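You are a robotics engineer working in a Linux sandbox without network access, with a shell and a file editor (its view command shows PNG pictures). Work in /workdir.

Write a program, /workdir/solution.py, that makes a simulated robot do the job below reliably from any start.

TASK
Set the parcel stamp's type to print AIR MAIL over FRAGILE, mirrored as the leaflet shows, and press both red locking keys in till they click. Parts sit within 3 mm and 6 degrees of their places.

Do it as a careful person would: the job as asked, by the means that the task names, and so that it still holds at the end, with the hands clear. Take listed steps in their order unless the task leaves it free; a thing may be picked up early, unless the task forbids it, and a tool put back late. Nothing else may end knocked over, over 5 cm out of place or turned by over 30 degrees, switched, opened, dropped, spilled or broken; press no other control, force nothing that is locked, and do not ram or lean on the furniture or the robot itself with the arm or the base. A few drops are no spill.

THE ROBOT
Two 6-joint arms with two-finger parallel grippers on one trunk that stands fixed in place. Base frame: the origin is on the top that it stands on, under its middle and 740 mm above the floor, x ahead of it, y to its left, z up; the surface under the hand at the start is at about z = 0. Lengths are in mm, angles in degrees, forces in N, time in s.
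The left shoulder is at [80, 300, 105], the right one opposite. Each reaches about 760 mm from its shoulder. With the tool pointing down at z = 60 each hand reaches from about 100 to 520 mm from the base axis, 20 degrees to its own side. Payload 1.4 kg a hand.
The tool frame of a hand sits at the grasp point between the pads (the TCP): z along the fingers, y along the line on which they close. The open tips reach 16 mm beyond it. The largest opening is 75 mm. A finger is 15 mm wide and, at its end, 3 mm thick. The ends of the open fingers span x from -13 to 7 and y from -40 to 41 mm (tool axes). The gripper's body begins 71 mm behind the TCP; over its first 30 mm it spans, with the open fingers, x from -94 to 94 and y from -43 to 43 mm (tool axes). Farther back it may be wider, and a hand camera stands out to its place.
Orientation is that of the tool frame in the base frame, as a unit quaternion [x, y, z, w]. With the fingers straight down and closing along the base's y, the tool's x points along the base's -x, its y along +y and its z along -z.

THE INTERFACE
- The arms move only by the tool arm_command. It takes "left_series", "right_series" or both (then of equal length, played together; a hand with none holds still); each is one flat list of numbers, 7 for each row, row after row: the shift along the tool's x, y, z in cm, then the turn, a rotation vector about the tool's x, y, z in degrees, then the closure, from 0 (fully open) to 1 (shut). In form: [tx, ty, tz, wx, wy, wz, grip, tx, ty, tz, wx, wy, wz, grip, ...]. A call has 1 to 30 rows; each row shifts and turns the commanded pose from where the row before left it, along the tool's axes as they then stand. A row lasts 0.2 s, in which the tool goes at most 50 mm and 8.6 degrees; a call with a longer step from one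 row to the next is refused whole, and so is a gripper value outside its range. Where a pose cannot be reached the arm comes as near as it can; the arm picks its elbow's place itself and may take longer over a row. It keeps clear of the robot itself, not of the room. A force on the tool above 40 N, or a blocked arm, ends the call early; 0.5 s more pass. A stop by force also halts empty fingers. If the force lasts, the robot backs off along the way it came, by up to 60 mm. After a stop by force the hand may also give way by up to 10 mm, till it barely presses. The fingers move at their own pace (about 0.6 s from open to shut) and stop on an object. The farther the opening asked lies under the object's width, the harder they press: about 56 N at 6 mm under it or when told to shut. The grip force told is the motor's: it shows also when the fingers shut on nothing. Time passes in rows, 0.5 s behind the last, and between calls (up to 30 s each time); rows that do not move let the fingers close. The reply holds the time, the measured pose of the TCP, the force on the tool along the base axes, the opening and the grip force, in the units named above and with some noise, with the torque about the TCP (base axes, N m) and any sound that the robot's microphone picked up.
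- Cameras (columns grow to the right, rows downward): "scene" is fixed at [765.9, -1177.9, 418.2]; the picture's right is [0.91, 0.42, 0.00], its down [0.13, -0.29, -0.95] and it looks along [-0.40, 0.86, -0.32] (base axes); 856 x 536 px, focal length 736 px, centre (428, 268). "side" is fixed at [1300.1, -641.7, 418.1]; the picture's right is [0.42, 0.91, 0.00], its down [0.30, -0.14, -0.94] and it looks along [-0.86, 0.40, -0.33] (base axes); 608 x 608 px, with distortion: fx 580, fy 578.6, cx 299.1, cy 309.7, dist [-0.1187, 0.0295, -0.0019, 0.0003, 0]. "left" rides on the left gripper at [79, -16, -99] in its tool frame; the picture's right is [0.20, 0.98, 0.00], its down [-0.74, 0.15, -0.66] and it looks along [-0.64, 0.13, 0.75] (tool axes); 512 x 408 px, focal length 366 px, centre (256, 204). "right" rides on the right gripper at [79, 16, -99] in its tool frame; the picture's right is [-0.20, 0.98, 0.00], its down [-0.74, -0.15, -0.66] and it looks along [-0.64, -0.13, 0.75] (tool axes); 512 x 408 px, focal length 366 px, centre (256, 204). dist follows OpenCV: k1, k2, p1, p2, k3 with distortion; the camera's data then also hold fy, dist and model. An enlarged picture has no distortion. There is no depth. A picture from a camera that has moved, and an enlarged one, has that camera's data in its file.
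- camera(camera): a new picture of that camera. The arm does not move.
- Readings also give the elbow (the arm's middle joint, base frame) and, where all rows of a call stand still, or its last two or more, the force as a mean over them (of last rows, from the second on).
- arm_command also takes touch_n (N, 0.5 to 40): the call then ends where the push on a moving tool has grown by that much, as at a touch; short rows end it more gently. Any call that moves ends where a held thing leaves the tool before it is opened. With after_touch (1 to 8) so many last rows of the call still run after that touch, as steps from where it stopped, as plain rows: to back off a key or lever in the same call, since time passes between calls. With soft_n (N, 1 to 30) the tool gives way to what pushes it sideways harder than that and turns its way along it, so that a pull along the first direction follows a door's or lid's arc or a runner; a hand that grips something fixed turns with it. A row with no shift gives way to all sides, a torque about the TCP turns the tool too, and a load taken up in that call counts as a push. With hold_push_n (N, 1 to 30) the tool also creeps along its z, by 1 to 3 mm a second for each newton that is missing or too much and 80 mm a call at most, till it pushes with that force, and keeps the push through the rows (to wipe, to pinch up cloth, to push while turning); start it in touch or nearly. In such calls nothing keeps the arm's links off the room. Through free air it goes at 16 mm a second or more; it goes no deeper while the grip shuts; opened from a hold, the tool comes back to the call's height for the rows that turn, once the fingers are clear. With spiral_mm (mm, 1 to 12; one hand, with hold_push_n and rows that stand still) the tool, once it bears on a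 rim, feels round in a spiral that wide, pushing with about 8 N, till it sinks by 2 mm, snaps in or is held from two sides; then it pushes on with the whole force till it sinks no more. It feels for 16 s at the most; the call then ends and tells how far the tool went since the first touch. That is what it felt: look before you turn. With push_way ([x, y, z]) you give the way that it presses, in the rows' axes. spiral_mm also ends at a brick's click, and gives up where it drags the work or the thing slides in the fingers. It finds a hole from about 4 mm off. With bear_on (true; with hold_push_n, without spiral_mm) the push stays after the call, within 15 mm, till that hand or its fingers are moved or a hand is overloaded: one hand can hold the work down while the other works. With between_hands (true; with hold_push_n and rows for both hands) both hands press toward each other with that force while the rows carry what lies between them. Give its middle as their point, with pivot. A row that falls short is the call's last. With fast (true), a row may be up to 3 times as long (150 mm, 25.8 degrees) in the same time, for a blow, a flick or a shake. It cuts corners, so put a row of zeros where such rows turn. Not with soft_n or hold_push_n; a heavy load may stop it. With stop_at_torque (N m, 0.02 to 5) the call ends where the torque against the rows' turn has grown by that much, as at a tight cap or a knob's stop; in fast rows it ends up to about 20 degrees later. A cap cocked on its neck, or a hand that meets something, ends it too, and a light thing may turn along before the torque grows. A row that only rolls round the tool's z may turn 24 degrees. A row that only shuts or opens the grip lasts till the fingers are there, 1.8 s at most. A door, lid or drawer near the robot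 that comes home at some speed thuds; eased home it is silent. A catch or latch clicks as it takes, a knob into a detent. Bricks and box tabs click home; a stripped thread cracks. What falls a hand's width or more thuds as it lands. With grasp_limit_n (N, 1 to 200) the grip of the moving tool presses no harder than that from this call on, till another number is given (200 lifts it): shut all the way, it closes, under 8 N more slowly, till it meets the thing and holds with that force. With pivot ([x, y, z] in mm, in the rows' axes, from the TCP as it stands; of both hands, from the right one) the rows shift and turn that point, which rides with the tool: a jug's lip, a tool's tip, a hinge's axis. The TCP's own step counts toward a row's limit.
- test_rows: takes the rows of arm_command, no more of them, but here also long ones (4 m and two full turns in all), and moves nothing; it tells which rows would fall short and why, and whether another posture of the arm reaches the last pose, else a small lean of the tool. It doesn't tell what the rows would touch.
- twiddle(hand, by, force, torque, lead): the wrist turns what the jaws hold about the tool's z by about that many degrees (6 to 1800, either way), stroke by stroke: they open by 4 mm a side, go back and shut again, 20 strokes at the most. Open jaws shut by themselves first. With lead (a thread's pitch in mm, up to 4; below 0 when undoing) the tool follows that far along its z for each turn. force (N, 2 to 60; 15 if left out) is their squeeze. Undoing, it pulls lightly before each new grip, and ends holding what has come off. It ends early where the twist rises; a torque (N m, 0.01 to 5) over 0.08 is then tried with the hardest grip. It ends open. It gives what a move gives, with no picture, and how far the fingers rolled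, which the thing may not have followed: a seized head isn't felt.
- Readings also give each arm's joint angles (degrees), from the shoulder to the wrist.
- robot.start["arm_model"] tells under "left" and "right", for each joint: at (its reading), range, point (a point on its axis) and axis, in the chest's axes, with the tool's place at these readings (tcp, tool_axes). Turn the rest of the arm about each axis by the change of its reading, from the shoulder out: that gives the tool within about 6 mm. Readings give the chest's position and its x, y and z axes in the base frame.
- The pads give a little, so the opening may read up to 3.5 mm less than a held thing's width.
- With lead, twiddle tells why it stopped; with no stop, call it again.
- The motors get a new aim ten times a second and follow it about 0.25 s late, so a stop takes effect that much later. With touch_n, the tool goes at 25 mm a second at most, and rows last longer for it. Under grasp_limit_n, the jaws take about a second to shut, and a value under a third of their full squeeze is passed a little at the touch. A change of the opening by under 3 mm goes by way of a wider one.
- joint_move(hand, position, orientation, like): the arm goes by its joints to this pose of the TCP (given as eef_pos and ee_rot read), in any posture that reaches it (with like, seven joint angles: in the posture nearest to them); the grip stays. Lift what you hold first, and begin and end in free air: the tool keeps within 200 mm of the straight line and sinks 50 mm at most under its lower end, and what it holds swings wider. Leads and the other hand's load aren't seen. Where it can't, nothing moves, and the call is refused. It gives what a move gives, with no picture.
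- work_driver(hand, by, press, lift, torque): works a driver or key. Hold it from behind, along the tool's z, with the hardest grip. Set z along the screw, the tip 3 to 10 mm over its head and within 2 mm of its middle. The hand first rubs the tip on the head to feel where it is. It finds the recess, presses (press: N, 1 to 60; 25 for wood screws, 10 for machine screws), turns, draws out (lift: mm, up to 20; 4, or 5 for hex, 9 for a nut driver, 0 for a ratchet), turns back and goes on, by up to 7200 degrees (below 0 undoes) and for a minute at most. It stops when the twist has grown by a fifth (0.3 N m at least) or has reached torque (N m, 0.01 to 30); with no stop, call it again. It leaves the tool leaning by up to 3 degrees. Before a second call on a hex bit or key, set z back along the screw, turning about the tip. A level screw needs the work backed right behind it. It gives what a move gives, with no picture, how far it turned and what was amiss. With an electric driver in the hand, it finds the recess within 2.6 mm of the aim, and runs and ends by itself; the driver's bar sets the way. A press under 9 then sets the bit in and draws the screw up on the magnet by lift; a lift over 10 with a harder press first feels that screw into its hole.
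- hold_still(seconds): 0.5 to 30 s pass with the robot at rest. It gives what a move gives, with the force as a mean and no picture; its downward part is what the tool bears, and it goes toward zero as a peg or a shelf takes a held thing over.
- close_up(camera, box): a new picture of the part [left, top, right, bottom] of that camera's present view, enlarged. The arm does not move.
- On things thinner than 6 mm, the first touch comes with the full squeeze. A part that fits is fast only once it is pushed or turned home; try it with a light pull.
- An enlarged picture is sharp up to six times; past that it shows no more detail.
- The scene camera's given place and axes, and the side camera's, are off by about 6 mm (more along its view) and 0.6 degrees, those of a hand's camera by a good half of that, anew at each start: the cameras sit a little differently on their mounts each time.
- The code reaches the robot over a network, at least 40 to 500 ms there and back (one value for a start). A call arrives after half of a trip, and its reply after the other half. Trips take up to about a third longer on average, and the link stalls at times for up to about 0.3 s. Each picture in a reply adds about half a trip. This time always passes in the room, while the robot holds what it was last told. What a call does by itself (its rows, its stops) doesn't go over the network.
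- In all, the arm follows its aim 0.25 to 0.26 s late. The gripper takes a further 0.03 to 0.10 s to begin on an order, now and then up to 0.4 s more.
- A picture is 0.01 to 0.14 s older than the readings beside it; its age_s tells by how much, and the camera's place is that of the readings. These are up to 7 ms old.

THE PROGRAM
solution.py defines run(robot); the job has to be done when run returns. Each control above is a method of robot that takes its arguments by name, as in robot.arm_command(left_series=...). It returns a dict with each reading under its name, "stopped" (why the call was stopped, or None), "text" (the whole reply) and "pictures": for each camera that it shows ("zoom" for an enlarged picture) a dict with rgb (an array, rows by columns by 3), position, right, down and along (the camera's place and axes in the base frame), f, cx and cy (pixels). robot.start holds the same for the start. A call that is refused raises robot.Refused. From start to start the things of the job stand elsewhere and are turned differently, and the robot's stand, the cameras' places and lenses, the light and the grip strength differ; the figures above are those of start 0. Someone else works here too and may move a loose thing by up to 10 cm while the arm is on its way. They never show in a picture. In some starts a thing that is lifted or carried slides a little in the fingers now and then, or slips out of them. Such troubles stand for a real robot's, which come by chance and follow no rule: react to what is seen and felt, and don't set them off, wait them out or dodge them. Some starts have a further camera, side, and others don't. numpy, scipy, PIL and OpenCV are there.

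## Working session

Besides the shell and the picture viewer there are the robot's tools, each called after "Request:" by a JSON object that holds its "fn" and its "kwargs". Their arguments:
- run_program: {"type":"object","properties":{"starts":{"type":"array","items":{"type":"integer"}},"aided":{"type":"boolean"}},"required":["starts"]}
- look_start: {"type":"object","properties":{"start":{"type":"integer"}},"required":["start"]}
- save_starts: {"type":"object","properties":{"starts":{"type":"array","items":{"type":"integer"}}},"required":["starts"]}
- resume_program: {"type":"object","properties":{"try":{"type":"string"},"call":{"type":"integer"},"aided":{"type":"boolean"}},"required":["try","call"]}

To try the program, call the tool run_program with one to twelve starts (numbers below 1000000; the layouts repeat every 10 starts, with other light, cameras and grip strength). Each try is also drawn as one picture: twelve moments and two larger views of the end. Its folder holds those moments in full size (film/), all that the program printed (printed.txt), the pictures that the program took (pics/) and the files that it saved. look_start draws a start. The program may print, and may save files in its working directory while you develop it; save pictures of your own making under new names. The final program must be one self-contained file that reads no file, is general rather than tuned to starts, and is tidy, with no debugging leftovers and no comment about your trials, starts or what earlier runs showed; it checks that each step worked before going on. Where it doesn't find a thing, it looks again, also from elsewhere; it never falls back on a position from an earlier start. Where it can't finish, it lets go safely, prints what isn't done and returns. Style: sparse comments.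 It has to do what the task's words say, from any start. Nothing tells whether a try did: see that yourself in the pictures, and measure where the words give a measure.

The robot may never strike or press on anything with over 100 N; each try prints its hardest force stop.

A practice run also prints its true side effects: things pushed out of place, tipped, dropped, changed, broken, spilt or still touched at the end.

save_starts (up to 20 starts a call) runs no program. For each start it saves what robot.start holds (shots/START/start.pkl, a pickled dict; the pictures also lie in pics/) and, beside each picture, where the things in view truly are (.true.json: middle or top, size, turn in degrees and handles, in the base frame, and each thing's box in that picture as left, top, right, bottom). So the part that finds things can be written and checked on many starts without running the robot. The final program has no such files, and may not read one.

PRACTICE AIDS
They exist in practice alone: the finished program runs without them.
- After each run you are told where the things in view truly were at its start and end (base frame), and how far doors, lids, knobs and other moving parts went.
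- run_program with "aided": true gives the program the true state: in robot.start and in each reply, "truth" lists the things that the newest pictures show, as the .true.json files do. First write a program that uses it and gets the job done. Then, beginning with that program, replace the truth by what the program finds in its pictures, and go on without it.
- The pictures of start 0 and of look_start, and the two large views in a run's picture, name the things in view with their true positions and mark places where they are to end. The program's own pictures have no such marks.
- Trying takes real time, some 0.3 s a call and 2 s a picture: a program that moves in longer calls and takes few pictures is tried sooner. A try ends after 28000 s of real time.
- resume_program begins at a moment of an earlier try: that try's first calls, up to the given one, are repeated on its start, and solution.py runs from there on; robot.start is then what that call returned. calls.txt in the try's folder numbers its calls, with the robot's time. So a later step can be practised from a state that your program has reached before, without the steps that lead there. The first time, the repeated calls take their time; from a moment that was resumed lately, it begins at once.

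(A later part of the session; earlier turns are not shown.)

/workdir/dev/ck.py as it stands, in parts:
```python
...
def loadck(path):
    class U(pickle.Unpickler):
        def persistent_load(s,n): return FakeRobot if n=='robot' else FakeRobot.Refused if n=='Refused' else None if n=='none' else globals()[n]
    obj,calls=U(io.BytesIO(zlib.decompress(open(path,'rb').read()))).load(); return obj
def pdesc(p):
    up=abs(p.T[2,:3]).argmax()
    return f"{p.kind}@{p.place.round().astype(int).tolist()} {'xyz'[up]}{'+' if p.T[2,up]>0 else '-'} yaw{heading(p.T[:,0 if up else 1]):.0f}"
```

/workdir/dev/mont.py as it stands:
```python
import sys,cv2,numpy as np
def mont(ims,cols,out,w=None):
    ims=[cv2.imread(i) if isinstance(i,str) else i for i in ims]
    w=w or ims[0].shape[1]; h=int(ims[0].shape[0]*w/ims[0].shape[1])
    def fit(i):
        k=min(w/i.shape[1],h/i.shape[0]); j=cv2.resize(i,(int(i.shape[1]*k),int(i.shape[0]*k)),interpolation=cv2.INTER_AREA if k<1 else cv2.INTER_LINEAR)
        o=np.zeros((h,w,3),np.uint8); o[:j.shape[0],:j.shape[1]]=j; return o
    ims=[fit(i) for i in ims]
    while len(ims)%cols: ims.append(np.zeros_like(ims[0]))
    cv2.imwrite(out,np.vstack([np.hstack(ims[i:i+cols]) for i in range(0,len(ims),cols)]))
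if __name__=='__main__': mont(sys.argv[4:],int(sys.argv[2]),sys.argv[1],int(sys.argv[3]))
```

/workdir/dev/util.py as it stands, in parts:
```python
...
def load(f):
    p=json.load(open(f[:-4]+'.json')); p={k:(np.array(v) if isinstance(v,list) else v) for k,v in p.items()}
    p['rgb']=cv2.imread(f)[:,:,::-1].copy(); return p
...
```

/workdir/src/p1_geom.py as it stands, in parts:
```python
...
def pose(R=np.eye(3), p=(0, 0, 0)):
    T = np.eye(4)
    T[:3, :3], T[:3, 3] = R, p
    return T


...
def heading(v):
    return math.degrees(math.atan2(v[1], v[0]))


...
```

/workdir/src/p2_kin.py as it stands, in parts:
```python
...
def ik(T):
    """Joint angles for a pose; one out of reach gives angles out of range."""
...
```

```bash
cd /workdir; ls runs/054_start132/pics | grep png | tail -42 | head -22; ls runs/054_start132/film; cat dev/multi.py | head -40; cat dev/lib.py | head -60; cat dev/ck.py | head -40; grep -hE "drag|Drag" runs/05[123]_*/notes.txt | cut -c1-200 | head -30
```

```text
641_zoom.png
652_zoom.png
653_right.png
657_zoom.png
666_zoom.png
670_zoom.png
671_zoom.png
686_zoom.png
691_zoom.png
696_zoom.png
697_right.png
702_zoom.png
715_zoom.png
718_right.png
719_zoom.png
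720_zoom.png
723_zoom.png
727_zoom.png
730_zoom.png
733_zoom.png
737_zoom.png
740_zoom.png
00_0s.png
01_43s.png
02_85s.png
03_144s.png
04_224s.png
05_311s.png
06_429s.png
07_596s.png
08_774s.png
09_979s.png
10_1161s.png
11_1328s.png
import sys,glob,cv2
from mont import mont
ims=[]
for arg in sys.argv[3:]:
    run,idx=arg.split('@')
    F=[f for f in sorted(glob.glob(f'/workdir/runs/*{run}/pics/*.png'),key=lambda f:int(f.split('/')[-1].split('_')[0])) if '/000_' not in f]
    for a in idx.split(','):
        for i in (range(int(a.split(':')[0]),int(a.split(':')[1])+1) if ':' in a else [int(a)]):
            im=cv2.imread(F[i-1]); cv2.putText(im,f'{run[-3:]}:{i}',(4,26),0,1,(0,0,255),2); ims.append(im)
mont(ims,int(sys.argv[1]),'/workdir/v/a.png',int(sys.argv[2]))
import glob,pickle,json,sys,time,os
for _f in sorted(glob.glob('/workdir/src/p[0-9]*.py')): exec(compile(open(_f).read(),_f,'exec'))
from util import load,dataset
from mont import mont
np.set_printoptions(precision=2,suppress=True,linewidth=170)
def rgb(v): return np.clip(np.exp(v.log)-10,0,255).astype(np.uint8)
def show(v,T,S,col=(0,255,0),im=None,k=1):
    im=cv2.resize(rgb(v),None,fx=k,fy=k,interpolation=cv2.INTER_CUBIC) if im is None else im
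    for a,b,*_ in S:
        P=apply(T,[a,b])
        if ((P-v.eye)@v.T[:3,2]).min()<10: continue
        p,q=(v.project(P)+.5)*k-.5
        if max(abs(p).max(),abs(q).max())<1e4: cv2.line(im,tuple((p*16).astype(int)),tuple((q*16).astype(int)),col,1,cv2.LINE_AA,4)
    return im
def box_lines(sz):
    h=np.array(sz)/2; S=[]
    for i in range(3):
        for u in (-1,1):
            for v in (-1,1): S.append([np.roll([-1,u,v],i)*h,np.roll([1,u,v],i)*h])
    return np.array(S)
def out(ims,cols,w=None,name='a'): mont([np.ascontiguousarray(i[:,:,::-1]) for i in ims],cols,f'/workdir/v/{name}.png',w)
def mask_hand(v,cal,grow=4):
    T=v.T@inv(cal.mount)
    for h in finger_hulls(v.opening)+[corners((-94,-43,-84),(7,43,-64))]: v.hide(apply(T,h),grow)
def fixedcam(f):
    p=np.array(load(f)['position']); return norm(p-BASE)>860 or p[2]>520
def loadrun(run):
    L=pickle.load(open(run+'/log.pkl','rb')); F=[f for f in sorted(glob.glob(run+'/pics/*.png'),key=lambda f:int(f.split('/')[-1].split('_')[0])) if '/000_' not in f and '_scene' not in f and abs(norm(load(f)['position'])-0)>0 and not fixedcam(f)]
    if len(F)==len(L['log'])+1: F=F[1:]
    assert len(F)==len(L['log']),(len(F),len(L['log']))
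    for e,f in zip(L['log'],F): e['file']=f
    return L
def mkview(e,T=None):
    v=View(load(e['file']),e['open']); v.T=e['T'] if T is None else T; v.hand=v.T@inv(e['T'])@e['hand']
    for hull in finger_hulls(v.opening)+[corners((-94,-43,-84),(7,43,-64))]: v.hide(apply(v.hand,hull),3*v.f/366)
    return v
from lib import *
import zlib,io
class FakeRobot:
    class Refused(Exception): pass
def loadck(path):
    class U(pickle.Unpickler):
        def persistent_load(s,n): return FakeRobot if n=='robot' else FakeRobot.Refused if n=='Refused' else None if n=='none' else globals()[n]
    obj,calls=U(io.BytesIO(zlib.decompress(open(path,'rb').read()))).load(); return obj
def pdesc(p):
    up=abs(p.T[2,:3]).argmax()
    return f"{p.kind}@{p.place.round().astype(int).tolist()} {'xyz'[up]}{'+' if p.T[2,up]>0 else '-'} yaw{heading(p.T[:,0 if up else 1]):.0f}"
[232 c984 126s] drag key@[696, -549, 15] z+ yaw64 r 683
[267 c1110 439s] drag key@[722, -554, 12] x- yaw-8 r 710
[273 c1135 463s] drag key@[673, -572, 12] x- yaw-12 r 671
[169 c654 73s] drag R@[734, -553, 15] z+ yaw51 r 720
[172 c670 89s] drag R@[688, -582, 15] z+ yaw39 r 689
[179 c696 110s] drag R@[689, -581, 15] z+ yaw38 r 689
[246 c1025 249s] drag key@[773, -324, 10] z+ yaw32 r 714
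[255 c1062 326s] drag key@[770, -326, 7] x- yaw125 r 711
[263 c1097 352s] drag key@[717, -335, 10] x- yaw-56 r 658
[106 c344 59s] drag None@[732, -278, 15] y+ yaw18 r 672
[151 c492 138s] drag None@[599, -612, 10] x- yaw17 r 623
[257 c1137 167s] drag key@[708, -563, 16] z+ yaw64 r 699
[264 c1168 184s] drag key@[688, -561, 14] x- yaw-12 r 681
[155 c635 78s] drag R@[734, -553, 16] z+ yaw51 r 720
[160 c658 107s] drag R@[689, -581, 15] z+ yaw48 r 689
[167 c688 137s] drag R@[682, -578, 13] x+ yaw130 r 681
[233 c1048 230s] drag key@[772, -325, 10] z+ yaw32 r 712
[241 c1083 275s] drag key@[770, -325, 7] x- yaw127 r 710
[244 c1102 289s] drag key@[714, -333, 11] x- yaw-52 r 655
[100 c326 56s] drag blank@[731, -278, 13] z+ yaw20 r 671
[238 c1044 189s] drag None@[608, -628, 13] x- yaw15 r 638
[232 c1073 121s] drag key@[697, -551, 15] z+ yaw64 r 685
[158 c658 89s] drag R@[742, -565, 16] z+ yaw50 r 732
[162 c679 100s] drag R@[697, -591, 16] z+ yaw50 r 700
[224 c1015 174s] drag key@[773, -324, 10] z+ yaw33 r 713
[105 c337 51s] drag blank@[732, -279, 16] z+ yaw19 r 673
```

```bash
cd /workdir; cat dev/watch.py | cut -c1-260; cat dev/build.py
```

```text
watch(Scene,'reread',lambda s,r,p,*a,**k:(r,pdesc(p),round(p.bottom,1)))
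watch(Scene,'lose',lambda s,r,p,*a:(pdesc(p),))
watch(Scene,'examine',lambda s,r,p,n=None:n is None and (r,pdesc(p)))
watch(Scene,'inspect',lambda s,r,p:r and (pdesc(p),sorted(p.bare)))
watch(Setter,'review',lambda s,r:(s.scene.stamp[:3,3].round(1),[len(r) for r in s.scene.rows],[pdesc(p) for p in s.scene.parts if s.scene.on_stamp(p.place)]))
watch(Setter,'tighten')
_push=Setter.push
def _pu(s,d):
    T=s.arm.T; c=Dbg.calls; _push(s,d); note('push',d,'went',(s.arm.T-T)[:3,3]@s.stamp[:3,:3],'calls',Dbg.calls-c,'F',(s.arm.force@s.stamp[:3,:3]).round())
Setter.push=_pu
def _pl(s,r,p,*a):
    g=r[0]
    return (p.kind,f'rank{r[1]} final={g.final} b{g.bonus:.2f} p{g.pitch:.0f}>{g.release:.0f} o{g.opening:.0f} e{g.ease:.1f} look{g.look}'+(f' LOOSE skew{g.skew:.0f} {ik(g.T).round()} {(g.rest-g.T)[:2,3].round()}' if g.loose else f' DRAG {wrap(heading(g.sweep)
watch(Hand,'plan',_pl)
watch(Hand,'drag',lambda s,r,g,p:(pdesc(p),'r',round(norm((p.place-BASE)[:2]))))
Dbg.q=[0]
def _wrap(name,pick):
    f=globals()[name]
    def g(*a,**k):
        r=f(*a,**k); Dbg.q.append(pick(r)); return r
    globals()[name]=g
_wrap('fit_held',lambda r:r[1]); _wrap('fit_rails',lambda r:r.quality())
_fc=fit_cuboid
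def fit_cuboid(*a,**k):
    r=_fc(*a,**k); Dbg.fits=getattr(Dbg,'fits',[])[-3:]+[r]; return r
watch(Hand,'check_hold',lambda s,q,*a:(Dbg.q[-1],s.arm.opening,s.scene.held.place.round(1),np.degrees(np.arcsin((s.arm.T@s.scene.held.T)[2,:3].clip(-1,1))).round()))
watch(Setter,'press',lambda s,h,T:(T[:2,3].round(1),'h',h,s.held_at()[:2,3].round(1),'F',s.arm.force[2]))
watch(Setter,'measure',lambda s,v,*a:(bool(v),Dbg.q[-1],apply(inv(Dbg.S0),s.stamp[:3,3]).round(1),heading(s.stamp[:,0]),'side%+.0f'%-(level(s.arm.T[:3,0])@s.stamp[:3,0])))
watch(Setter,'slide',lambda s,r,x:(x,s.held_at()[:3,3].round(1),'F',(s.arm.force@s.stamp[:3,:3]).round()))
def _sf(s,r,v,p):
    f=max(Dbg.fits,key=Fit.quality); return (p.kind,str(r),(apply(inv(s.stamp),f.T[:3,3])-p.place).round(1),'q',f.quality())
watch(Setter,'stands',_sf)
watch(Setter,'justify',lambda s,r,*a:(str(r),))
watch(Setter,'sink',lambda s,r,d:None)
watch(Scene,'travel',lambda s,r,*a,**k:None)
watch(Hand,'put_down',lambda s,r,T:(pdesc(s.scene.parts[-1]),))
watch(Setter,'lock',lambda s,r,*a:(str(r),a,s.arm.force.round()))
watch(Job,'find',lambda s,r,k:(k,pdesc(r)))
watch(Job,'recover')
def _sv(s,r):
    Dbg.S0=s.scene.stamp; checkpoint(s); return [pdesc(p) for p in s.scene.parts]
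watch(Job,'survey',_sv)
_step=Job.step
def _st(s,*a):
    try: return _step(s,*a)
    except s.troubles as e:
        note('!! SETBACK',e)
        if not isinstance(e,Setback): import traceback; note('BUG',traceback.format_exc()[-700:])
        raise
Job.step=_st
_note=Arm.note
def _nt(s,r):
    _note(s,r)
    if r.get('stopped'): note('STOP',r['stopped'][:110])
    for l in r.get('text','').splitlines():
        if not l.startswith(('head','left','right_','right joints','stop','chest','clock')) and l.strip() and 'pic' not in l and (l!=getattr(Dbg,'last',0) or 'heard' in l): note('TEXT',l[:150]); Dbg.last=l
Arm.note=_nt
_allows=Arm.allows
def _al(s,*a):
    r=_allows(s,*a)
    if not r: note('refused',Dbg.text[:260].replace('\n',' '))
    return r
Arm.allows=_al
_run=run
def run(robot):
    _init=Job.__init__
    def init(s,r): _init(s,r); Dbg.job=s
    Job.__init__=init
    try: _run(Spy(robot))
    finally: dump(Dbg.job.scene); note('END'); print('END',[len(r) for r in Dbg.job.scene.rows],'loose',Dbg.job.loose_keys(),'clicks',Dbg.job.arm.clicks,'setbacks',open('notes.txt').read().count('SETBACK'))
_ci=Hand.close_in
def _c(s,g,p):
    n=Dbg.calls; _ci(s,g,p); note('close_in calls',Dbg.calls-n,'miss',((s.arm.T-g.T)[:3,3]@g.T[:3,:3]).round(1))
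Hand.close_in=_c
import sys,glob,base64
args=sys.argv[1:]; ck=[a for a in args if a.endswith('.z')]
parts=sorted(glob.glob('/workdir/src/p[0-9]*.py'))+['/workdir/dev/'+a for a in args if a not in ck]
s=''.join(open(p).read() for p in parts)
if ck: s+='\nSTATE="%s"\n'%base64.b64encode(open(ck[0],'rb').read()).decode()
compile(s,'solution.py','exec'); open('/workdir/solution.py','w').write(s)
```

```bash
cd /workdir/dev; python3 - <<'E'
import cv2
from mont import mont
d='/workdir/runs/054_start132/pics/'
ims=[]
for n in ['691_zoom','696_zoom','697_right','702_zoom','715_zoom','718_right','719_zoom','723_zoom']:
    im=cv2.imread(d+n+'.png'); cv2.putText(im,n,(4,26),0,1,(0,0,255),2); ims.append(im)
mont(ims,4,'/workdir/v/a.png',1600)
E
grep -hE "DRAG" ../runs/05[123]_*/notes.txt | cut -c1-220 | head -70; tail -c 400 watch.py >/dev/null; grep -n "DRAG" watch.py | cut -c200-
```

```text
[229 c968 122s] plan key rank3 final=False b0.50 p62>62 o45 e0.5 look9 DRAG -120 L60 turn16 [-18.  72.  31.  16.  75. -63.]
[231 c974 126s] plan key rank3 final=False b0.50 p62>62 o45 e0.5 look9 DRAG -120 L60 turn16 [-18.  72.  31.  16.  75. -63.]
[236 c997 140s] plan key rank3 final=False b1.00 p68>68 o45 e1.5 look9 DRAG -120 L60 turn14 [-24.  70.  42.   2.  72.  47.]
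[243 c1026 161s] plan key rank4 final=False b0.29 p74>74 o69 e0.3 look45 DRAG -120 L60 turn22 [-24.  78.  27.   3.  62.  46.]
[250 c1048 258s] plan key rank4 final=False b0.40 p73>73 o75 e0.5 look45 DRAG -120 L60 turn23 [-24.  78.  28.   4.  61.  46.]
[262 c1087 432s] plan key rank4 final=False b0.35 p74>74 o74 e0.3 look45 DRAG -120 L60 turn23 [-24.  78.  28.   3.  61.  46.]
[264 c1093 436s] plan key rank3 final=False b0.00 p62>62 o45 e0.6 look20 DRAG -105 L60 turn4 [-20.  72.  32.  14.  83.  51.]
[266 c1099 439s] plan key rank3 final=False b0.00 p62>62 o45 e0.6 look9 DRAG -105 L60 turn4 [-20.  73.  29.  16.  83.  51.]
[268 c1115 447s] plan key rank3 final=False b1.00 p68>68 o45 e2.0 look9 DRAG -105 L60 turn4 [-25.  68.  47.  -3.  82.  67.]
[270 c1120 455s] plan key rank3 final=False b1.00 p68>68 o70 e2.0 look9 DRAG -135 L60 turn4 [-23.  66.  46.  -0.  84.  52.]
[272 c1126 463s] plan key rank3 final=False b1.00 p68>68 o70 e2.0 look9 DRAG -135 L60 turn4 [-23.  66.  46.   0.  84.  52.]
[166 c637 70s] plan R rank3 final=False b0.50 p80>80 o70 e1.0 look20 DRAG -135 L60 turn4 [-20.  76.  36. -12.  83.  54.]
[168 c643 72s] plan R rank3 final=False b1.00 p80>80 o70 e0.9 look9 DRAG -135 L60 turn4 [-20.  77.  33. -10.  83.  54.]
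[169 c655 81s] plan R rank3 final=False b1.00 p74>74 o70 e2.0 look9 DRAG -135 L60 turn4 [-24.  64.  53. -11.  83.  53.]
[171 c660 88s] plan R rank3 final=False b1.00 p74>74 o70 e2.0 look9 DRAG -135 L60 turn-6 [-21.  66.  50. -10.  95.  57.]
[176 c682 102s] plan R rank3 final=False b1.00 p74>74 o70 e2.0 look9 DRAG -135 L60 turn-6 [-23.  67.  50. -11.  94.  71.]
[178 c687 109s] plan R rank3 final=False b1.00 p74>74 o45 e2.0 look9 DRAG -135 L60 turn-6 [-23.  66.  55. -14.  94.  71.]
[241 c996 173s] plan key rank4 final=False b0.13 p79>79 o75 e1.1 look9 DRAG -135 L60 turn13 [-6. 79. 30. -8. 71. 70.]
[244 c1006 219s] plan key rank4 final=False b-0.00 p78>78 o73 e0.9 look9 DRAG -135 L60 turn13 [-6. 80. 30. -7. 71. 70.]
[245 c1010 235s] plan key rank4 final=False b-0.14 p78>78 o74 e1.0 look9 DRAG -135 L60 turn13 [-6. 80. 30. -7. 70. 70.]
[246 c1016 249s] plan key rank4 final=False b-0.14 p78>78 o74 e1.0 look9 DRAG -135 L60 turn13 [-6. 80. 30. -7. 70. 70.]
[251 c1037 266s] plan key rank4 final=False b-0.17 p76>76 o73 e0.4 look9 DRAG -135 L60 turn13 [-6. 81. 27. -3. 70. 69.]
[253 c1044 297s] plan key rank4 final=False b-0.29 p75>75 o68 e0.6 look9 DRAG -135 L60 turn12 [-5. 80. 28. -3. 72. 69.]
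[254 c1048 312s] plan key rank4 final=False b-0.10 p75>75 o65 e0.7 look9 DRAG -135 L60 turn12 [-5. 80. 28. -2. 72. 69.]
[255 c1053 326s] plan key rank4 final=False b-0.10 p75>75 o65 e0.7 look9 DRAG -135 L60 turn12 [-5. 80. 28. -2. 72. 69.]
[256 c1066 332s] plan key rank3 final=False b1.00 p68>68 o45 e2.0 look9 DRAG -165 L60 turn4 [-7. 67. 51. -6. 81. 78.]
[258 c1071 339s] plan key rank3 final=False b1.00 p68>68 o45 e2.0 look9 DRAG -165 L60 turn4 [-7. 67. 52. -6. 81. 78.]
[260 c1081 346s] plan key rank3 final=False b1.00 p68>68 o70 e2.0 look30 DRAG -165 L60 turn4 [-5. 68. 43.  1. 84. 52.]
[262 c1087 352s] plan key rank3 final=False b1.00 p68>68 o70 e2.0 look20 DRAG -165 L60 turn4 [-5. 67. 44.  1. 84. 52.]
[103 c327 52s] plan None rank3 final=False b1.00 p74>74 o45 e2.0 look9 DRAG -150 L60 turn14 [-2. 71. 43. -7. 71. 49.]
[105 c334 58s] plan None rank3 final=False b1.00 p74>74 o45 e2.0 look9 DRAG -150 L60 turn14 [-2. 70. 45. -8. 71. 49.]
[145 c462 109s] plan None rank3 final=False b1.00 p62>62 o70 e2.0 look9 DRAG -105 L60 turn14 [-33.  55.  65.  -1.  71.  71.]
[149 c479 127s] plan None rank3 final=False b1.00 p62>62 o70 e2.0 look9 DRAG -120 L60 turn16 [-27.  51.  70.  -2.  75. -63.]
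[150 c483 138s] plan None rank3 final=False b1.00 p62>62 o45 e2.0 look9 DRAG -120 L60 turn16 [-27.  50.  74.  -5.  75. -63.]
[252 c1113 154s] plan key rank3 final=False b1.00 p62>62 o45 e1.0 look16 DRAG -105 L60 turn-6 [-19.  72.  31.  15.  94.  57.]
[254 c1120 162s] plan key rank3 final=False b1.00 p62>62 o45 e1.6 look16 DRAG -105 L60 turn-6 [-20.  67.  42.   9.  93.  72.]
[256 c1126 166s] plan key rank3 final=False b1.00 p62>62 o45 e1.5 look16 DRAG -105 L60 turn-6 [-20.  67.  43.   9.  93.  72.]
[261 c1149 177s] plan key rank3 final=False b1.00 p68>68 o45 e1.2 look16 DRAG -120 L60 turn14 [-24.  72.  38.   3.  72.  47.]
[263 c1155 184s] plan key rank3 final=False b1.00 p62>62 o45 e1.1 look16 DRAG -120 L60 turn4 [-21.  70.  36.  12.  83.  51.]
[152 c617 74s] plan R rank3 final=False b0.50 p80>80 o70 e1.0 look16 DRAG -135 L60 turn4 [-20.  76.  36. -12.  83.  54.]
[154 c623 77s] plan R rank3 final=False b1.00 p80>80 o70 e0.8 look16 DRAG -135 L60 turn4 [-20.  78.  31.  -9.  83.  54.]
[155 c636 89s] plan R rank3 final=False b1.00 p74>74 o70 e2.0 look16 DRAG -135 L60 turn4 [-24.  64.  53. -11.  83.  53.]
[157 c641 98s] plan R rank3 final=False b1.00 p74>74 o70 e2.0 look16 DRAG -135 L60 turn-6 [-21.  66.  50. -10.  95.  57.]
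[159 c646 106s] plan R rank3 final=False b1.00 p74>74 o70 e2.0 look16 DRAG -135 L60 turn-6 [-21.  67.  49. -10.  95.  57.]
[164 c671 126s] plan R rank3 final=False b1.00 p68>68 o45 e2.0 look16 DRAG -135 L60 turn-6 [-23.  69.  46.  -2.  93.  71.]
[166 c676 135s] plan R rank3 final=False b1.00 p68>68 o45 e2.0 look16 DRAG -135 L60 turn-6 [-23.  66.  51.  -4.  93.  71.]
[231 c1028 223s] plan key rank4 final=False b-0.05 p79>79 o74 e1.0 look16 DRAG -135 L60 turn13 [-6. 80. 30. -8. 70. 70.]
[232 c1033 227s] plan key rank3 final=False b0.00 p80>80 o70 e0.7 look16 DRAG -135 L60 turn14 [ -6.  79.  34. -11.  69.  66.]
[233 c1039 230s] plan key rank3 final=False b0.00 p80>80 o70 e0.7 look16 DRAG -135 L60 turn14 [ -6.  79.  34. -11.  69.  66.]
[239 c1063 246s] plan key rank4 final=False b0.03 p75>75 o59 e1.0 look16 DRAG -150 L60 turn12 [-6. 80. 28. -2. 72. 69.]
[240 c1067 262s] plan key rank4 final=False b-0.02 p75>75 o61 e0.7 look16 DRAG -135 L60 turn12 [-6. 80. 28. -3. 72. 70.]
[241 c1072 275s] plan key rank4 final=False b-0.02 p75>75 o61 e0.7 look16 DRAG -135 L60 turn12 [-6. 80. 28. -3. 72. 70.]
[241 c1084 282s] plan key rank3 final=False b1.00 p68>68 o45 e2.0 look16 DRAG -180 L60 turn14 [-9. 70. 43.  0. 70. 62.]
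[243 c1091 289s] plan key rank3 final=False b1.00 p68>68 o45 e2.0 look16 DRAG -165 L60 turn4 [-6. 66. 51. -5. 82. 67.]
[97 c312 49s] plan blank rank3 final=False b1.00 p74>74 o70 e2.0 look16 DRAG -150 L60 turn4 [ -1.  68.  51. -13.  81.  79.]
[99 c317 56s] plan blank rank3 final=False b1.00 p74>74 o70 e2.0 look16 DRAG -150 L60 turn4 [ -1.  67.  52. -13.  81.  79.]
[233 c1020 160s] plan None rank3 final=False b1.00 p62>62 o70 e2.0 look16 DRAG -120 L60 turn14 [-32.  56.  63.   1.  72.  60.]
[235 c1031 178s] plan None rank3 final=False b1.00 p62>62 o70 e2.0 look24 DRAG -105 L60 turn-16 [-26.  48.  78.  -8. 103.  89.]
[237 c1036 189s] plan None rank3 final=False b1.00 p62>62 o45 e2.0 look16 DRAG -105 L60 turn-16 [-26.  48.  81. -10. 103.  89.]
[227 c1050 110s] plan key rank3 final=False b0.50 p62>62 o45 e0.5 look24 DRAG -120 L60 turn-6 [-19.  72.  31.  15.  94.  57.]
[229 c1056 116s] plan key rank3 final=False b1.00 p68>68 o45 e1.5 look24 DRAG -120 L60 turn14 [-23.  70.  40.   4.  72.  47.]
[231 c1062 121s] plan key rank3 final=False b1.00 p68>68 o45 e1.6 look24 DRAG -120 L60 turn14 [-23.  69.  40.   4.  72.  47.]
[153 c636 83s] plan R rank4 final=False b-0.27 p68>68 o28 e0.5 look16 DRAG -150 L60 turn19 [-18.  78.  27.   8.  71. -77.]
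[155 c642 86s] plan R rank3 final=False b0.50 p74>74 o45 e0.9 look16 DRAG -120 L60 turn-6 [-18.  77.  31.  -1.  95.  56.]
[157 c649 88s] plan R rank3 final=False b0.50 p74>74 o45 e1.0 look16 DRAG -120 L60 turn-6 [-18.  76.  31.  -1.  95.  56.]
[159 c662 94s] plan R rank3 final=False b1.00 p74>74 o70 e2.0 look16 DRAG -120 L60 turn-6 [-24.  72.  43.  -9.  93.  83.]
[161 c667 100s] plan R rank3 final=False b1.00 p74>74 o45 e2.0 look16 DRAG -135 L60 turn-6 [-24.  69.  50. -13.  93.  83.]
[222 c996 147s] plan key rank4 final=False b0.00 p80>80 o75 e1.0 look16 DRAG -135 L60 turn12 [ -6.  79.  32. -11.  71.  71.]
[223 c1000 161s] plan key rank4 final=False b0.06 p80>80 o72 e1.0 look16 DRAG -135 L60 turn13 [ -6.  79.  33. -12.  70.  71.]
[224 c1006 174s] plan key rank4 final=False b0.06 p80>80 o72 e1.0 look16 DRAG -135 L60 turn13 [ -6.  79.  33. -12.  70.  71.]
)[:2,3].round()}' if g.loose else f' DRAG {wrap(heading(g.sweep)-heading(p.place-BASE)):.0f} L{norm(g.sweep):.0f} turn{wrap(heading(g.closing)-90-heading(p.place-BASE)):.0f} {ik(g.T).round()}' if isinstance(g,Drag) else ''))
```

View /workdir/v/a.png

```text
read_image /workdir/v/a.png failed: ret.returncode=1, ret.stderr=b'convert: the picture is 6400x2550 pixels; each side may be at most 4096\n'
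```

```bash
cd /workdir/dev; python3 - <<'E'
import cv2
from mont import mont
d='/workdir/runs/054_start132/pics/'
ims=[]
for n in ['691_zoom','696_zoom','697_right','702_zoom','715_zoom','718_right','719_zoom','723_zoom']:
    im=cv2.imread(d+n+'.png'); cv2.putText(im,n,(4,26),0,1,(0,0,255),2); ims.append(im)
mont(ims,4,'/workdir/v/a.png',420)
E
```

```text
(no output)
```

View /workdir/v/a.png

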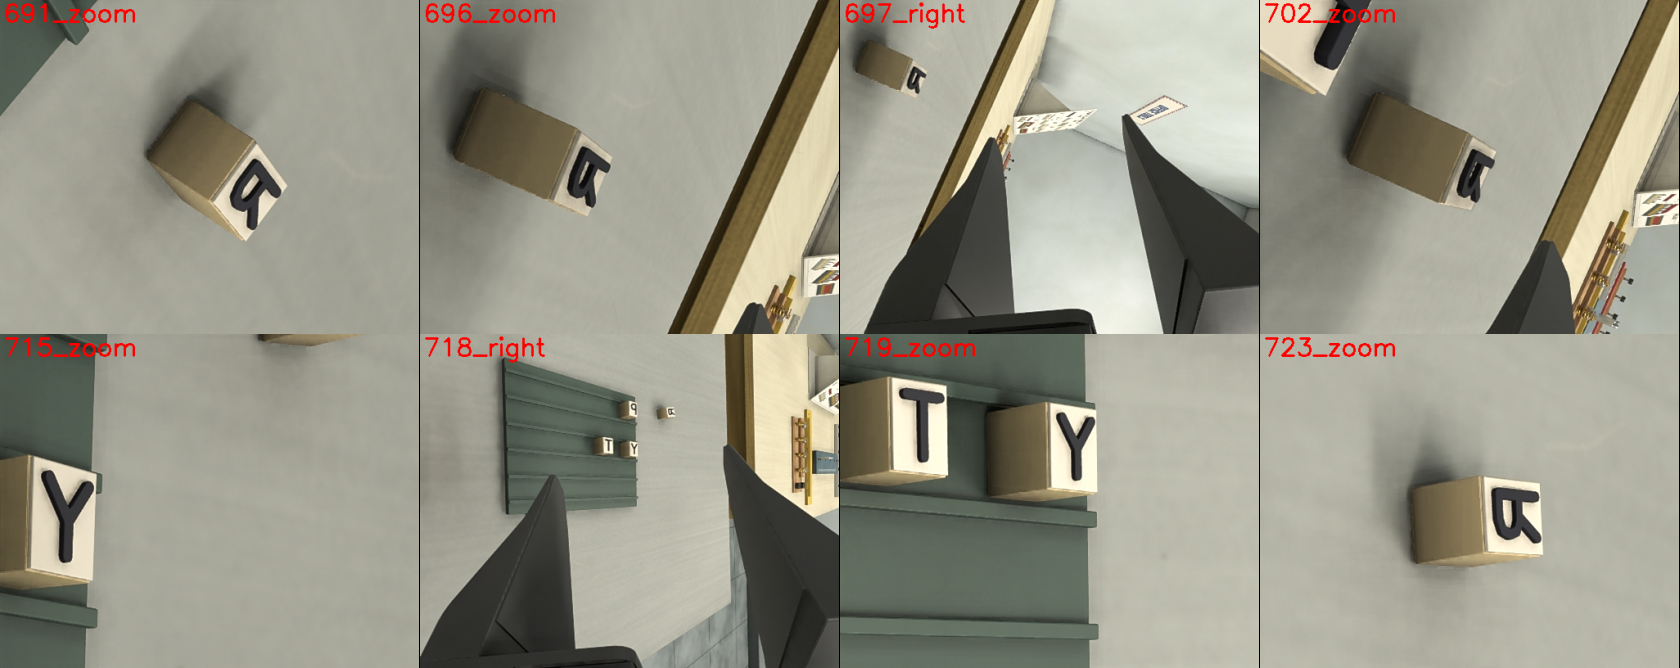

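```bash
cd /workdir; for s in 22 52 62 72 82 92; do f=$(ls shots/$s/pics/*scene*.true.json 2>/dev/null | head -1); [ -n "$f" ] && python3 - "$f" <<'E'
import json,sys
d=json.load(open(sys.argv[1])); d=d if isinstance(d,list) else d.get('things',d)
print(sys.argv[1],[(t.get('name'),t.get('middle')) for t in d if (t.get('middle') or [0])[0]>650])
E
done; for r in 051_start102 052_start112 053_start122; do echo == $r; grep -E " R@\[(6[5-9]|7)|R rank[34]" runs/$r/notes.txt | cut -c1-170 | head -24; done
```

```text
shots/52/pics/000_scene.true.json []
shots/62/pics/000_scene.true.json []
shots/72/pics/000_scene.true.json []
shots/82/pics/000_scene.true.json []
shots/92/pics/000_scene.true.json []
== 051_start102
[59 c140 23s] survey L@[331, -399, 11] z+ yaw34 I@[383, -366, 11] z+ yaw33 None@[386, -581, 11] z+ yaw108 R@[447, -583, 11] z+ yaw-161 M@[611, -281, 11] z+ yaw-149 key@[5
[166 c636 68s] find R R@[786, -526, 11] z+ yaw51
[166 c637 70s] plan R rank3 final=False b0.50 p80>80 o70 e1.0 look20 DRAG -135 L60 turn4 [-20.  76.  36. -12.  83.  54.]
[167 c641 71s] reread True R@[783, -524, 16] z+ yaw50 5.4
[168 c643 72s] plan R rank3 final=False b1.00 p80>80 o70 e0.9 look9 DRAG -135 L60 turn4 [-20.  77.  33. -10.  83.  54.]
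[169 c647 73s] reread True R@[787, -525, 15] z+ yaw51 4.5
[169 c654 73s] drag R@[734, -553, 15] z+ yaw51 r 720
[169 c654 73s] find R R@[734, -553, 15] z+ yaw51
[169 c655 81s] plan R rank3 final=False b1.00 p74>74 o70 e2.0 look9 DRAG -135 L60 turn4 [-24.  64.  53. -11.  83.  53.]
[170 c658 82s] reread True R@[743, -555, 16] z+ yaw40 5.0
[171 c660 88s] plan R rank3 final=False b1.00 p74>74 o70 e2.0 look9 DRAG -135 L60 turn-6 [-21.  66.  50. -10.  95.  57.]
[172 c664 89s] reread True R@[743, -557, 15] z+ yaw39 4.3
[172 c670 89s] drag R@[688, -582, 15] z+ yaw39 r 689
[172 c670 89s] find R R@[688, -582, 15] z+ yaw39
[173 c675 95s] reread False R@[688, -582, 15] z+ yaw39 4.3
[173 c675 95s] lose R@[688, -582, 15] z+ yaw39
[176 c681 97s] reread True R@[746, -558, 11] z+ yaw38 0.0
[176 c681 97s] inspect R@[746, -558, 11] z+ yaw38 [(1, 1)]
[176 c681 97s] find R R@[746, -558, 11] z+ yaw38
[176 c682 102s] plan R rank3 final=False b1.00 p74>74 o70 e2.0 look9 DRAG -135 L60 turn-6 [-23.  67.  50. -11.  94.  71.]
[177 c685 103s] reread True R@[744, -553, 15] z+ yaw38 4.8
[178 c687 109s] plan R rank3 final=False b1.00 p74>74 o45 e2.0 look9 DRAG -135 L60 turn-6 [-23.  66.  55. -14.  94.  71.]
[179 c690 110s] reread True R@[743, -556, 15] z+ yaw38 4.6
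[179 c696 110s] drag R@[689, -581, 15] z+ yaw38 r 689
== 052_start112
[61 c144 27s] survey I@[284, -305, 11] z+ yaw52 L@[328, -396, 11] z+ yaw35 I@[380, -363, 11] z+ yaw33 None@[383, -573, 11] z+ yaw109 M@[601, -278, 11] z+ yaw-149 R@[441, 
[152 c616 72s] find R R@[786, -525, 11] z+ yaw51
[152 c617 74s] plan R rank3 final=False b0.50 p80>80 o70 e1.0 look16 DRAG -135 L60 turn4 [-20.  76.  36. -12.  83.  54.]
[153 c621 75s] reread True R@[785, -525, 16] z+ yaw50 5.5
[154 c623 77s] plan R rank3 final=False b1.00 p80>80 o70 e0.8 look16 DRAG -135 L60 turn4 [-20.  78.  31.  -9.  83.  54.]
[155 c627 78s] reread True R@[787, -525, 16] z+ yaw51 5.2
[155 c635 78s] drag R@[734, -553, 16] z+ yaw51 r 720
[155 c635 78s] find R R@[734, -553, 16] z+ yaw51
[155 c636 89s] plan R rank3 final=False b1.00 p74>74 o70 e2.0 look16 DRAG -135 L60 turn4 [-24.  64.  53. -11.  83.  53.]
[156 c639 90s] reread True R@[744, -552, 16] z+ yaw48 5.3
[157 c641 98s] plan R rank3 final=False b1.00 p74>74 o70 e2.0 look16 DRAG -135 L60 turn-6 [-21.  66.  50. -10.  95.  57.]
[158 c644 99s] reread True R@[744, -555, 14] z+ yaw48 3.2
[159 c646 106s] plan R rank3 final=False b1.00 p74>74 o70 e2.0 look16 DRAG -135 L60 turn-6 [-21.  67.  49. -10.  95.  57.]
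[160 c650 107s] reread True R@[743, -556, 15] z+ yaw48 4.5
[160 c658 107s] drag R@[689, -581, 15] z+ yaw48 r 689
[160 c658 107s] find R R@[689, -581, 15] z+ yaw48
[161 c663 117s] reread False R@[689, -581, 15] z+ yaw48 4.5
[161 c663 117s] lose R@[689, -581, 15] z+ yaw48
[164 c670 119s] reread True R@[743, -555, 8] x+ yaw132 0.0
[164 c670 119s] inspect R@[743, -555, 8] x+ yaw132 [(0, 1), (1, 1)]
[164 c670 119s] find R R@[743, -555, 8] x+ yaw132
[164 c671 126s] plan R rank3 final=False b1.00 p68>68 o45 e2.0 look16 DRAG -135 L60 turn-6 [-23.  69.  46.  -2.  93.  71.]
[165 c674 127s] reread True R@[736, -552, 13] x+ yaw131 4.3
[166 c676 135s] plan R rank3 final=False b1.00 p68>68 o45 e2.0 look16 DRAG -135 L60 turn-6 [-23.  66.  51.  -4.  93.  71.]
== 053_start122
[65 c153 21s] survey I@[284, -309, 11] z+ yaw51 I@[381, -368, 11] z+ yaw32 I@[297, -174, 11] z+ yaw158 F@[485, -94, 11] z+ yaw-50 M@[610, -284, 11] z+ yaw-149 T@[649, -46
[152 c631 55s] find R R@[791, -526, 11] z+ yaw50
[152 c632 68s] find R R@[791, -526, 11] z+ yaw50
[153 c635 69s] reread True R@[788, -525, 11] z+ yaw51 0.0
[153 c635 69s] examine True R@[788, -525, 11] z+ yaw51
[153 c636 83s] plan R rank4 final=False b-0.27 p68>68 o28 e0.5 look16 DRAG -150 L60 turn19 [-18.  78.  27.   8.  71. -77.]
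[154 c640 84s] reread True R@[784, -523, 16] z+ yaw51 5.2
[155 c642 86s] plan R rank3 final=False b0.50 p74>74 o45 e0.9 look16 DRAG -120 L60 turn-6 [-18.  77.  31.  -1.  95.  56.]
[156 c647 86s] reread True R@[784, -522, 16] z+ yaw50 5.0
[157 c649 88s] plan R rank3 final=False b0.50 p74>74 o45 e1.0 look16 DRAG -120 L60 turn-6 [-18.  76.  31.  -1.  95.  56.]
[158 c653 89s] reread True R@[786, -525, 16] z+ yaw50 5.1
[158 c658 89s] drag R@[742, -565, 16] z+ yaw50 r 732
[158 c658 89s] find R R@[742, -565, 16] z+ yaw50
[159 c661 90s] reread True R@[755, -568, 11] z+ yaw50 0.0
[159 c661 90s] examine True R@[755, -568, 11] z+ yaw50
[159 c662 94s] plan R rank3 final=False b1.00 p74>74 o70 e2.0 look16 DRAG -120 L60 turn-6 [-24.  72.  43.  -9.  93.  83.]
[160 c665 94s] reread True R@[752, -564, 16] z+ yaw50 5.4
[161 c667 100s] plan R rank3 final=False b1.00 p74>74 o45 e2.0 look16 DRAG -135 L60 turn-6 [-24.  69.  50. -13.  93.  83.]
[162 c671 100s] reread True R@[752, -566, 16] z+ yaw50 4.8
[162 c679 100s] drag R@[697, -591, 16] z+ yaw50 r 700
[162 c679 100s] find R R@[697, -591, 16] z+ yaw50
[163 c682 101s] reread True R@[706, -594, 11] z+ yaw50 0.0
[163 c682 101s] examine True R@[706, -594, 11] z+ yaw50
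[164 c687 105s] reread True R@[706, -590, 15] z+ yaw50 4.7
```

```bash
cd /workdir; head -c 700 shots/52/pics/000_scene.true.json; echo; cd dev; python3 - <<'E'
from ck import *
for r in ['053_start120','053_start121','053_start122','052_start112','053_start123','053_start128']:
    L=pickle.load(open(f'../runs/{r}/log.pkl','rb')); print(r,L['stamp'][:3,3],heading(L['stamp'][:,0]),L['x'])
print(glob.glob('../runs/053_start122/ck*'))
j=loadck(glob.glob('../runs/053_start122/ck*')[0])
print([pdesc(p) for p in j.scene.parts])
for T,lo,hi in j.scene.trays: print(T[:3,3],heading(T[:,0]),hi)
E
```

```text
{"time_s": 0.0, "things": [{"name": "letter a type block", "centre": [349.0, 30.0, 12.0], "size": [16.0, 20.0, 23.0], "yaw": 157.0, "tilt": 0, "foot_top_z": [0.0, 23.0], "box": [417, 177, 430, 193]}, {"name": "letter a type block", "centre": [334.0, -106.0, 12.0], "size": [16.0, 20.0, 23.0], "yaw": 34.0, "tilt": 0, "foot_top_z": [0.0, 23.0], "box": [399, 221, 409, 228]}, {"name": "letter a type block", "centre": [137.0, -168.0, 12.0], "size": [16.0, 20.0, 23.0], "yaw": -65.0, "tilt": 0, "foot_top_z": [0.0, 23.0], "box": [283, 235, 297, 252]}, {"name": "letter i type block", "centre": [267.0, -306.0, 12.0], "size": [16.0, 20.0, 23.0], "yaw": -128.0, "tilt": 0, "foot_top_z": [0.0, 23.0], "box"
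053_start120 [ 383.22 -255.88   76.  ] -46.18473587647527 [-0.36  0.3   0.27  1.36  0.07  0.13 -0.55  0.64 -0.07 -1.65 -1.18]
053_start121 [ 396.71 -246.91   76.  ] -44.72895273905745 [-0.21 -0.04 -2.66 -0.85  0.02  0.16 -0.14  0.1  -4.16 -0.78 -2.86]
053_start122 [ 403.72 -253.29   76.  ] -45.641536778838976 [-0.47 -0.02 -4.18  0.49 -1.3  -0.1  -0.22 -0.11  2.55  2.05  3.54]
052_start112 [ 404.57 -253.19   76.  ] -45.32160821499061 [-0.36 -0.28 -4.02  0.4  -1.61  0.09 -0.18  0.27  2.29  0.84  2.57]
053_start123 [ 309.01 -325.86   76.  ] -45.65520383437857 [-0.01  0.32  1.03  0.78 -2.37 -0.28 -0.64  0.31 -0.59  2.78  3.93]
053_start128 [ 239.19 -299.46   76.  ] -88.77223382601538 [-0.69  0.26  1.92 -0.38 -1.35  0.49  0.14  0.26  3.53  0.53 -0.63]
['../runs/053_start122/ck_0153.z']
['I@[284, -309, 11] z+ yaw51', 'I@[381, -368, 11] z+ yaw32', 'I@[297, -174, 11] z+ yaw158', 'F@[485, -94, 11] z+ yaw-50', 'M@[610, -284, 11] z+ yaw-149', 'T@[649, -469, 20] z+ yaw-46', 'Y@[698, -508, 11] z+ yaw-46', 'key@[513, -366, 10] z+ yaw72', 'A@[352, -106, 11] z+ yaw33', 'A@[154, -167, 11] z+ yaw-65', 'A@[368, 32, 11] z+ yaw158', 'R@[448, -584, 11] z+ yaw-162', 'P@[729, -462, 20] z+ yaw-46', 'R@[791, -526, 11] z+ yaw50', 'L@[332, -402, 11] z+ yaw33', 'None@[390, -585, 11] z+ yaw107', 'E@[145, 1, 11] z+ yaw-47', 'G@[491, -189, 11] z+ yaw-91', 'L@[561, -293, 11] z+ yaw-42']
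[219. -37.   0.] 45.0 (np.float64(88.85281372070312), np.float64(76.12489318847656), 8)
[ 633. -451.    0.] 45.0 (np.float64(88.85281372070312), np.float64(101.58073425292969), 8)
```

```bash
cd /workdir/dev; python3 - <<'E'
from ck import *
for d in sorted(glob.glob('../shots/*'),key=lambda d:int(d.split('/')[-1]))[:60]:
    s=pickle.load(open(d+'/start.pkl','rb'))
    T=pose(Rotation.from_quat(s['right_ee_rot']).as_matrix(),s['right_eef_pos'])
    q=np.array(s['right_joint angles'])[[0,1,3,4,5,6]]
    n=int(d.split('/')[-1])
    if n<10 or n%10==2:
        m=s['arm_model']['right']
        print(n,np.array(s['right_eef_pos']),q,ik(T)-q,np.array(s['right_elbow']),np.array(s['chest position']))
E
ls /workdir/*.md /workdir/dev/*.md 2>/dev/null; ls /workdir/dev | tr '\n' ' '
```

```text
0 [ 398.8 -297.6  130.8] [ 0.2 24.9 72.8 82.1 89.7  0.5] [-0.03 -0.03  0.01 -0.01 -0.04  0.02] [ 191.3 -300.9  347.5] [  0.   -0.  104.9]
1 [ 397.  -297.3  131.2] [ 0.3 24.9 72.8 82.6 89.7  0.4] [-0.02  0.   -0.05 -0.02  0.07  0.11] [ 190.4 -299.   345.6] [  0.   0. 105.]
2 [ 396.8 -298.   131.5] [ 0.2 24.9 72.7 82.7 89.8  0.5] [-0.04 -0.04  0.04 -0.07 -0.03  0.  ] [ 190.6 -296.9  347.1] [ -0.1  -0.  104.8]
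3 [ 399.  -297.9  130.9] [ 0.2 24.8 72.8 82.  89.8  0.5] [-0.02  0.12 -0.09  0.14 -0.03  0.02] [ 191.1 -298.5  343.4] [ -0.1  -0.1 105.1]
4 [ 398.6 -297.3  130.8] [ 0.2 24.9 72.8 82.1 89.8  0.6] [ 0.07 -0.08  0.08 -0.03 -0.03  0.01] [ 192.9 -295.2  346.9] [  0.   -0.1 105.1]
5 [ 399.  -297.5  131.2] [ 0.2 24.8 72.9 82.  89.7  0.5] [ 0.04 -0.11  0.03 -0.08  0.07  0.08] [ 190.1 -299.7  345.2] [ -0.1  -0.  105.1]
6 [ 397.9 -297.5  130.9] [ 0.2 24.9 72.8 82.3 89.7  0.5] [-0.   -0.02  0.    0.01 -0.04 -0.07] [ 192.8 -297.7  345.3] [  0.1  -0.2 105.1]
7 [ 398.6 -297.4  131. ] [ 0.3 24.8 72.8 82.1 89.8  0.5] [-0.05  0.02  0.02  0.02 -0.03  0.1 ] [ 192.  -297.7  345.1] [  0.    0.  104.9]
8 [ 399.3 -297.2  130.7] [ 0.3 24.8 72.8 81.9 89.7  0.5] [-0.06 -0.05  0.15 -0.07 -0.04 -0.03] [ 193.6 -299.9  342.1] [ -0.1  -0.  105. ]
9 [ 397.2 -297.1  130.7] [ 0.3 25.  72.7 82.6 89.7  0.5] [-0.04  0.17 -0.19  0.17 -0.05 -0.01] [ 192.8 -299.3  345.5] [ -0.1   0.2 105.1]
12 [ 397.  -297.9  131.8] [ 0.2 24.9 72.7 82.7 89.8  0.5] [-0.02  0.02 -0.11  0.02 -0.03  0.02] [ 188.9 -297.4  345.1] [  0.   -0.2 104.8]
52 [ 396.7 -297.9  131.8] [ 0.2 24.9 72.7 82.7 89.8  0.5] [-0.02 -0.06 -0.   -0.01 -0.03  0.02] [ 191.2 -300.6  346.5] [  0.2   0.1 105.1]
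62 [ 396.8 -298.   132. ] [ 0.2 24.9 72.7 82.7 89.8  0.5] [-0.04 -0.03 -0.09  0.05 -0.03  0.  ] [ 192.1 -300.4  346.1] [  0.1  -0.1 105.1]
72 [ 396.7 -297.8  131.8] [ 0.2 24.9 72.7 82.7 89.8  0.5] [-0.01 -0.06 -0.   -0.01 -0.03  0.03] [ 191.3 -300.2  346.3] [  0.1  -0.  104.8]
82 [ 396.9 -297.8  131.8] [ 0.2 24.9 72.7 82.7 89.8  0.5] [-0.01 -0.01 -0.08  0.01 -0.03  0.03] [ 190.8 -298.1  344.9] [  0.  -0. 105.]
92 [ 396.9 -298.1  131.8] [ 0.2 24.9 72.7 82.7 89.8  0.5] [-0.05 -0.01 -0.08  0.01 -0.03 -0.01] [ 192.5 -299.1  346.2] [ -0.1   0.1 105. ]
armfit.py build.py ck.py core0.py dbg.py e10.py e11.py e12.py e13.py e14.py e15.py e16.py e17.py e18.py e19.py e2.py e20.py e21.py e22.py e23.py e24.py e25.py e26.py e27.py e3.py e4.py e5.py e6.py e7.py e8.py e9.py ed.py faces.pkl final_054.py fing.py fing2.py foot.pkl foot2.pkl foot2r.pkl foot3.pkl foot4.pkl kin0.py layouts.pkl lib.py mk_foot.py mock.py mont.py multi.py ov.py pics.py set1.pkl src_bak1 src_bak10 src_bak2 src_bak3 src_bak4 src_bak5 src_bak6 src_bak7 src_bak8 src_bak9 t1.py t_108.py t_118.py t_blk.py t_cal.py t_cal2.py t_cal3.py t_cream.py t_dims.py t_drag.py t_e.py t_far.py t_far10.py t_far11.py t_far2.py t_far3.py t_far4.py t_far5.py t_far6.py t_far7.py t_far8.py t_far9.py t_font.py t_foot.py t_foot2.py t_foot3.py t_foot4.py t_foot5.py t_foot6.py t_foot7.py t_foot8.py t_foot9.py t_gap.py t_h.py t_hid.py t_hold.py t_ins.py t_ins2.py t_k.py t_key.py t_key2.py t_key3.py t_key4.py t_key5.py t_lay.py t_m.py t_map.py t_meas.py t_meas2.py t_meas3.py t_meas4.py t_near.py t_p66.py t_pink.py t_plan.py t_plate.py t_probe.py t_r107.py t_r111.py t_reach.py t_read.py t_rim.py t_rr.py t_set.py t_set2.py t_set3.py t_shape.py t_st.py t_tmp.py t_tr.py t_wd.py t_x.py t_y.py t_z.py util.py vis0.py vis1.py vis2.py watch.py 
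```

```bash
cd /workdir; cat dev/t_drag.py
```

```text
from ck import *
h=loadck('../runs/015_start0/ck_0122.z'); sc=getattr(h,'scene',h); sc.rows=[[],[]]; h=Hand(sc)
for p in sc.parts:
    if p.kind in 'TYP' if p.kind else 0: p.T[2,3]=19.5
for p in sorted(sc.parts,key=lambda p:-norm(p.place-BASE))[:2]:
    p.T[2,3]-=p.bottom
    print(pdesc(p),norm((p.place-BASE)[:2]),p.bottom); t0=time.time()
    try: T,way=h.plan_drag(p); print(ik(T),way,time.time()-t0)
    except Setback as e: print(e)
print([pdesc(p) for p in sc.parts])
```

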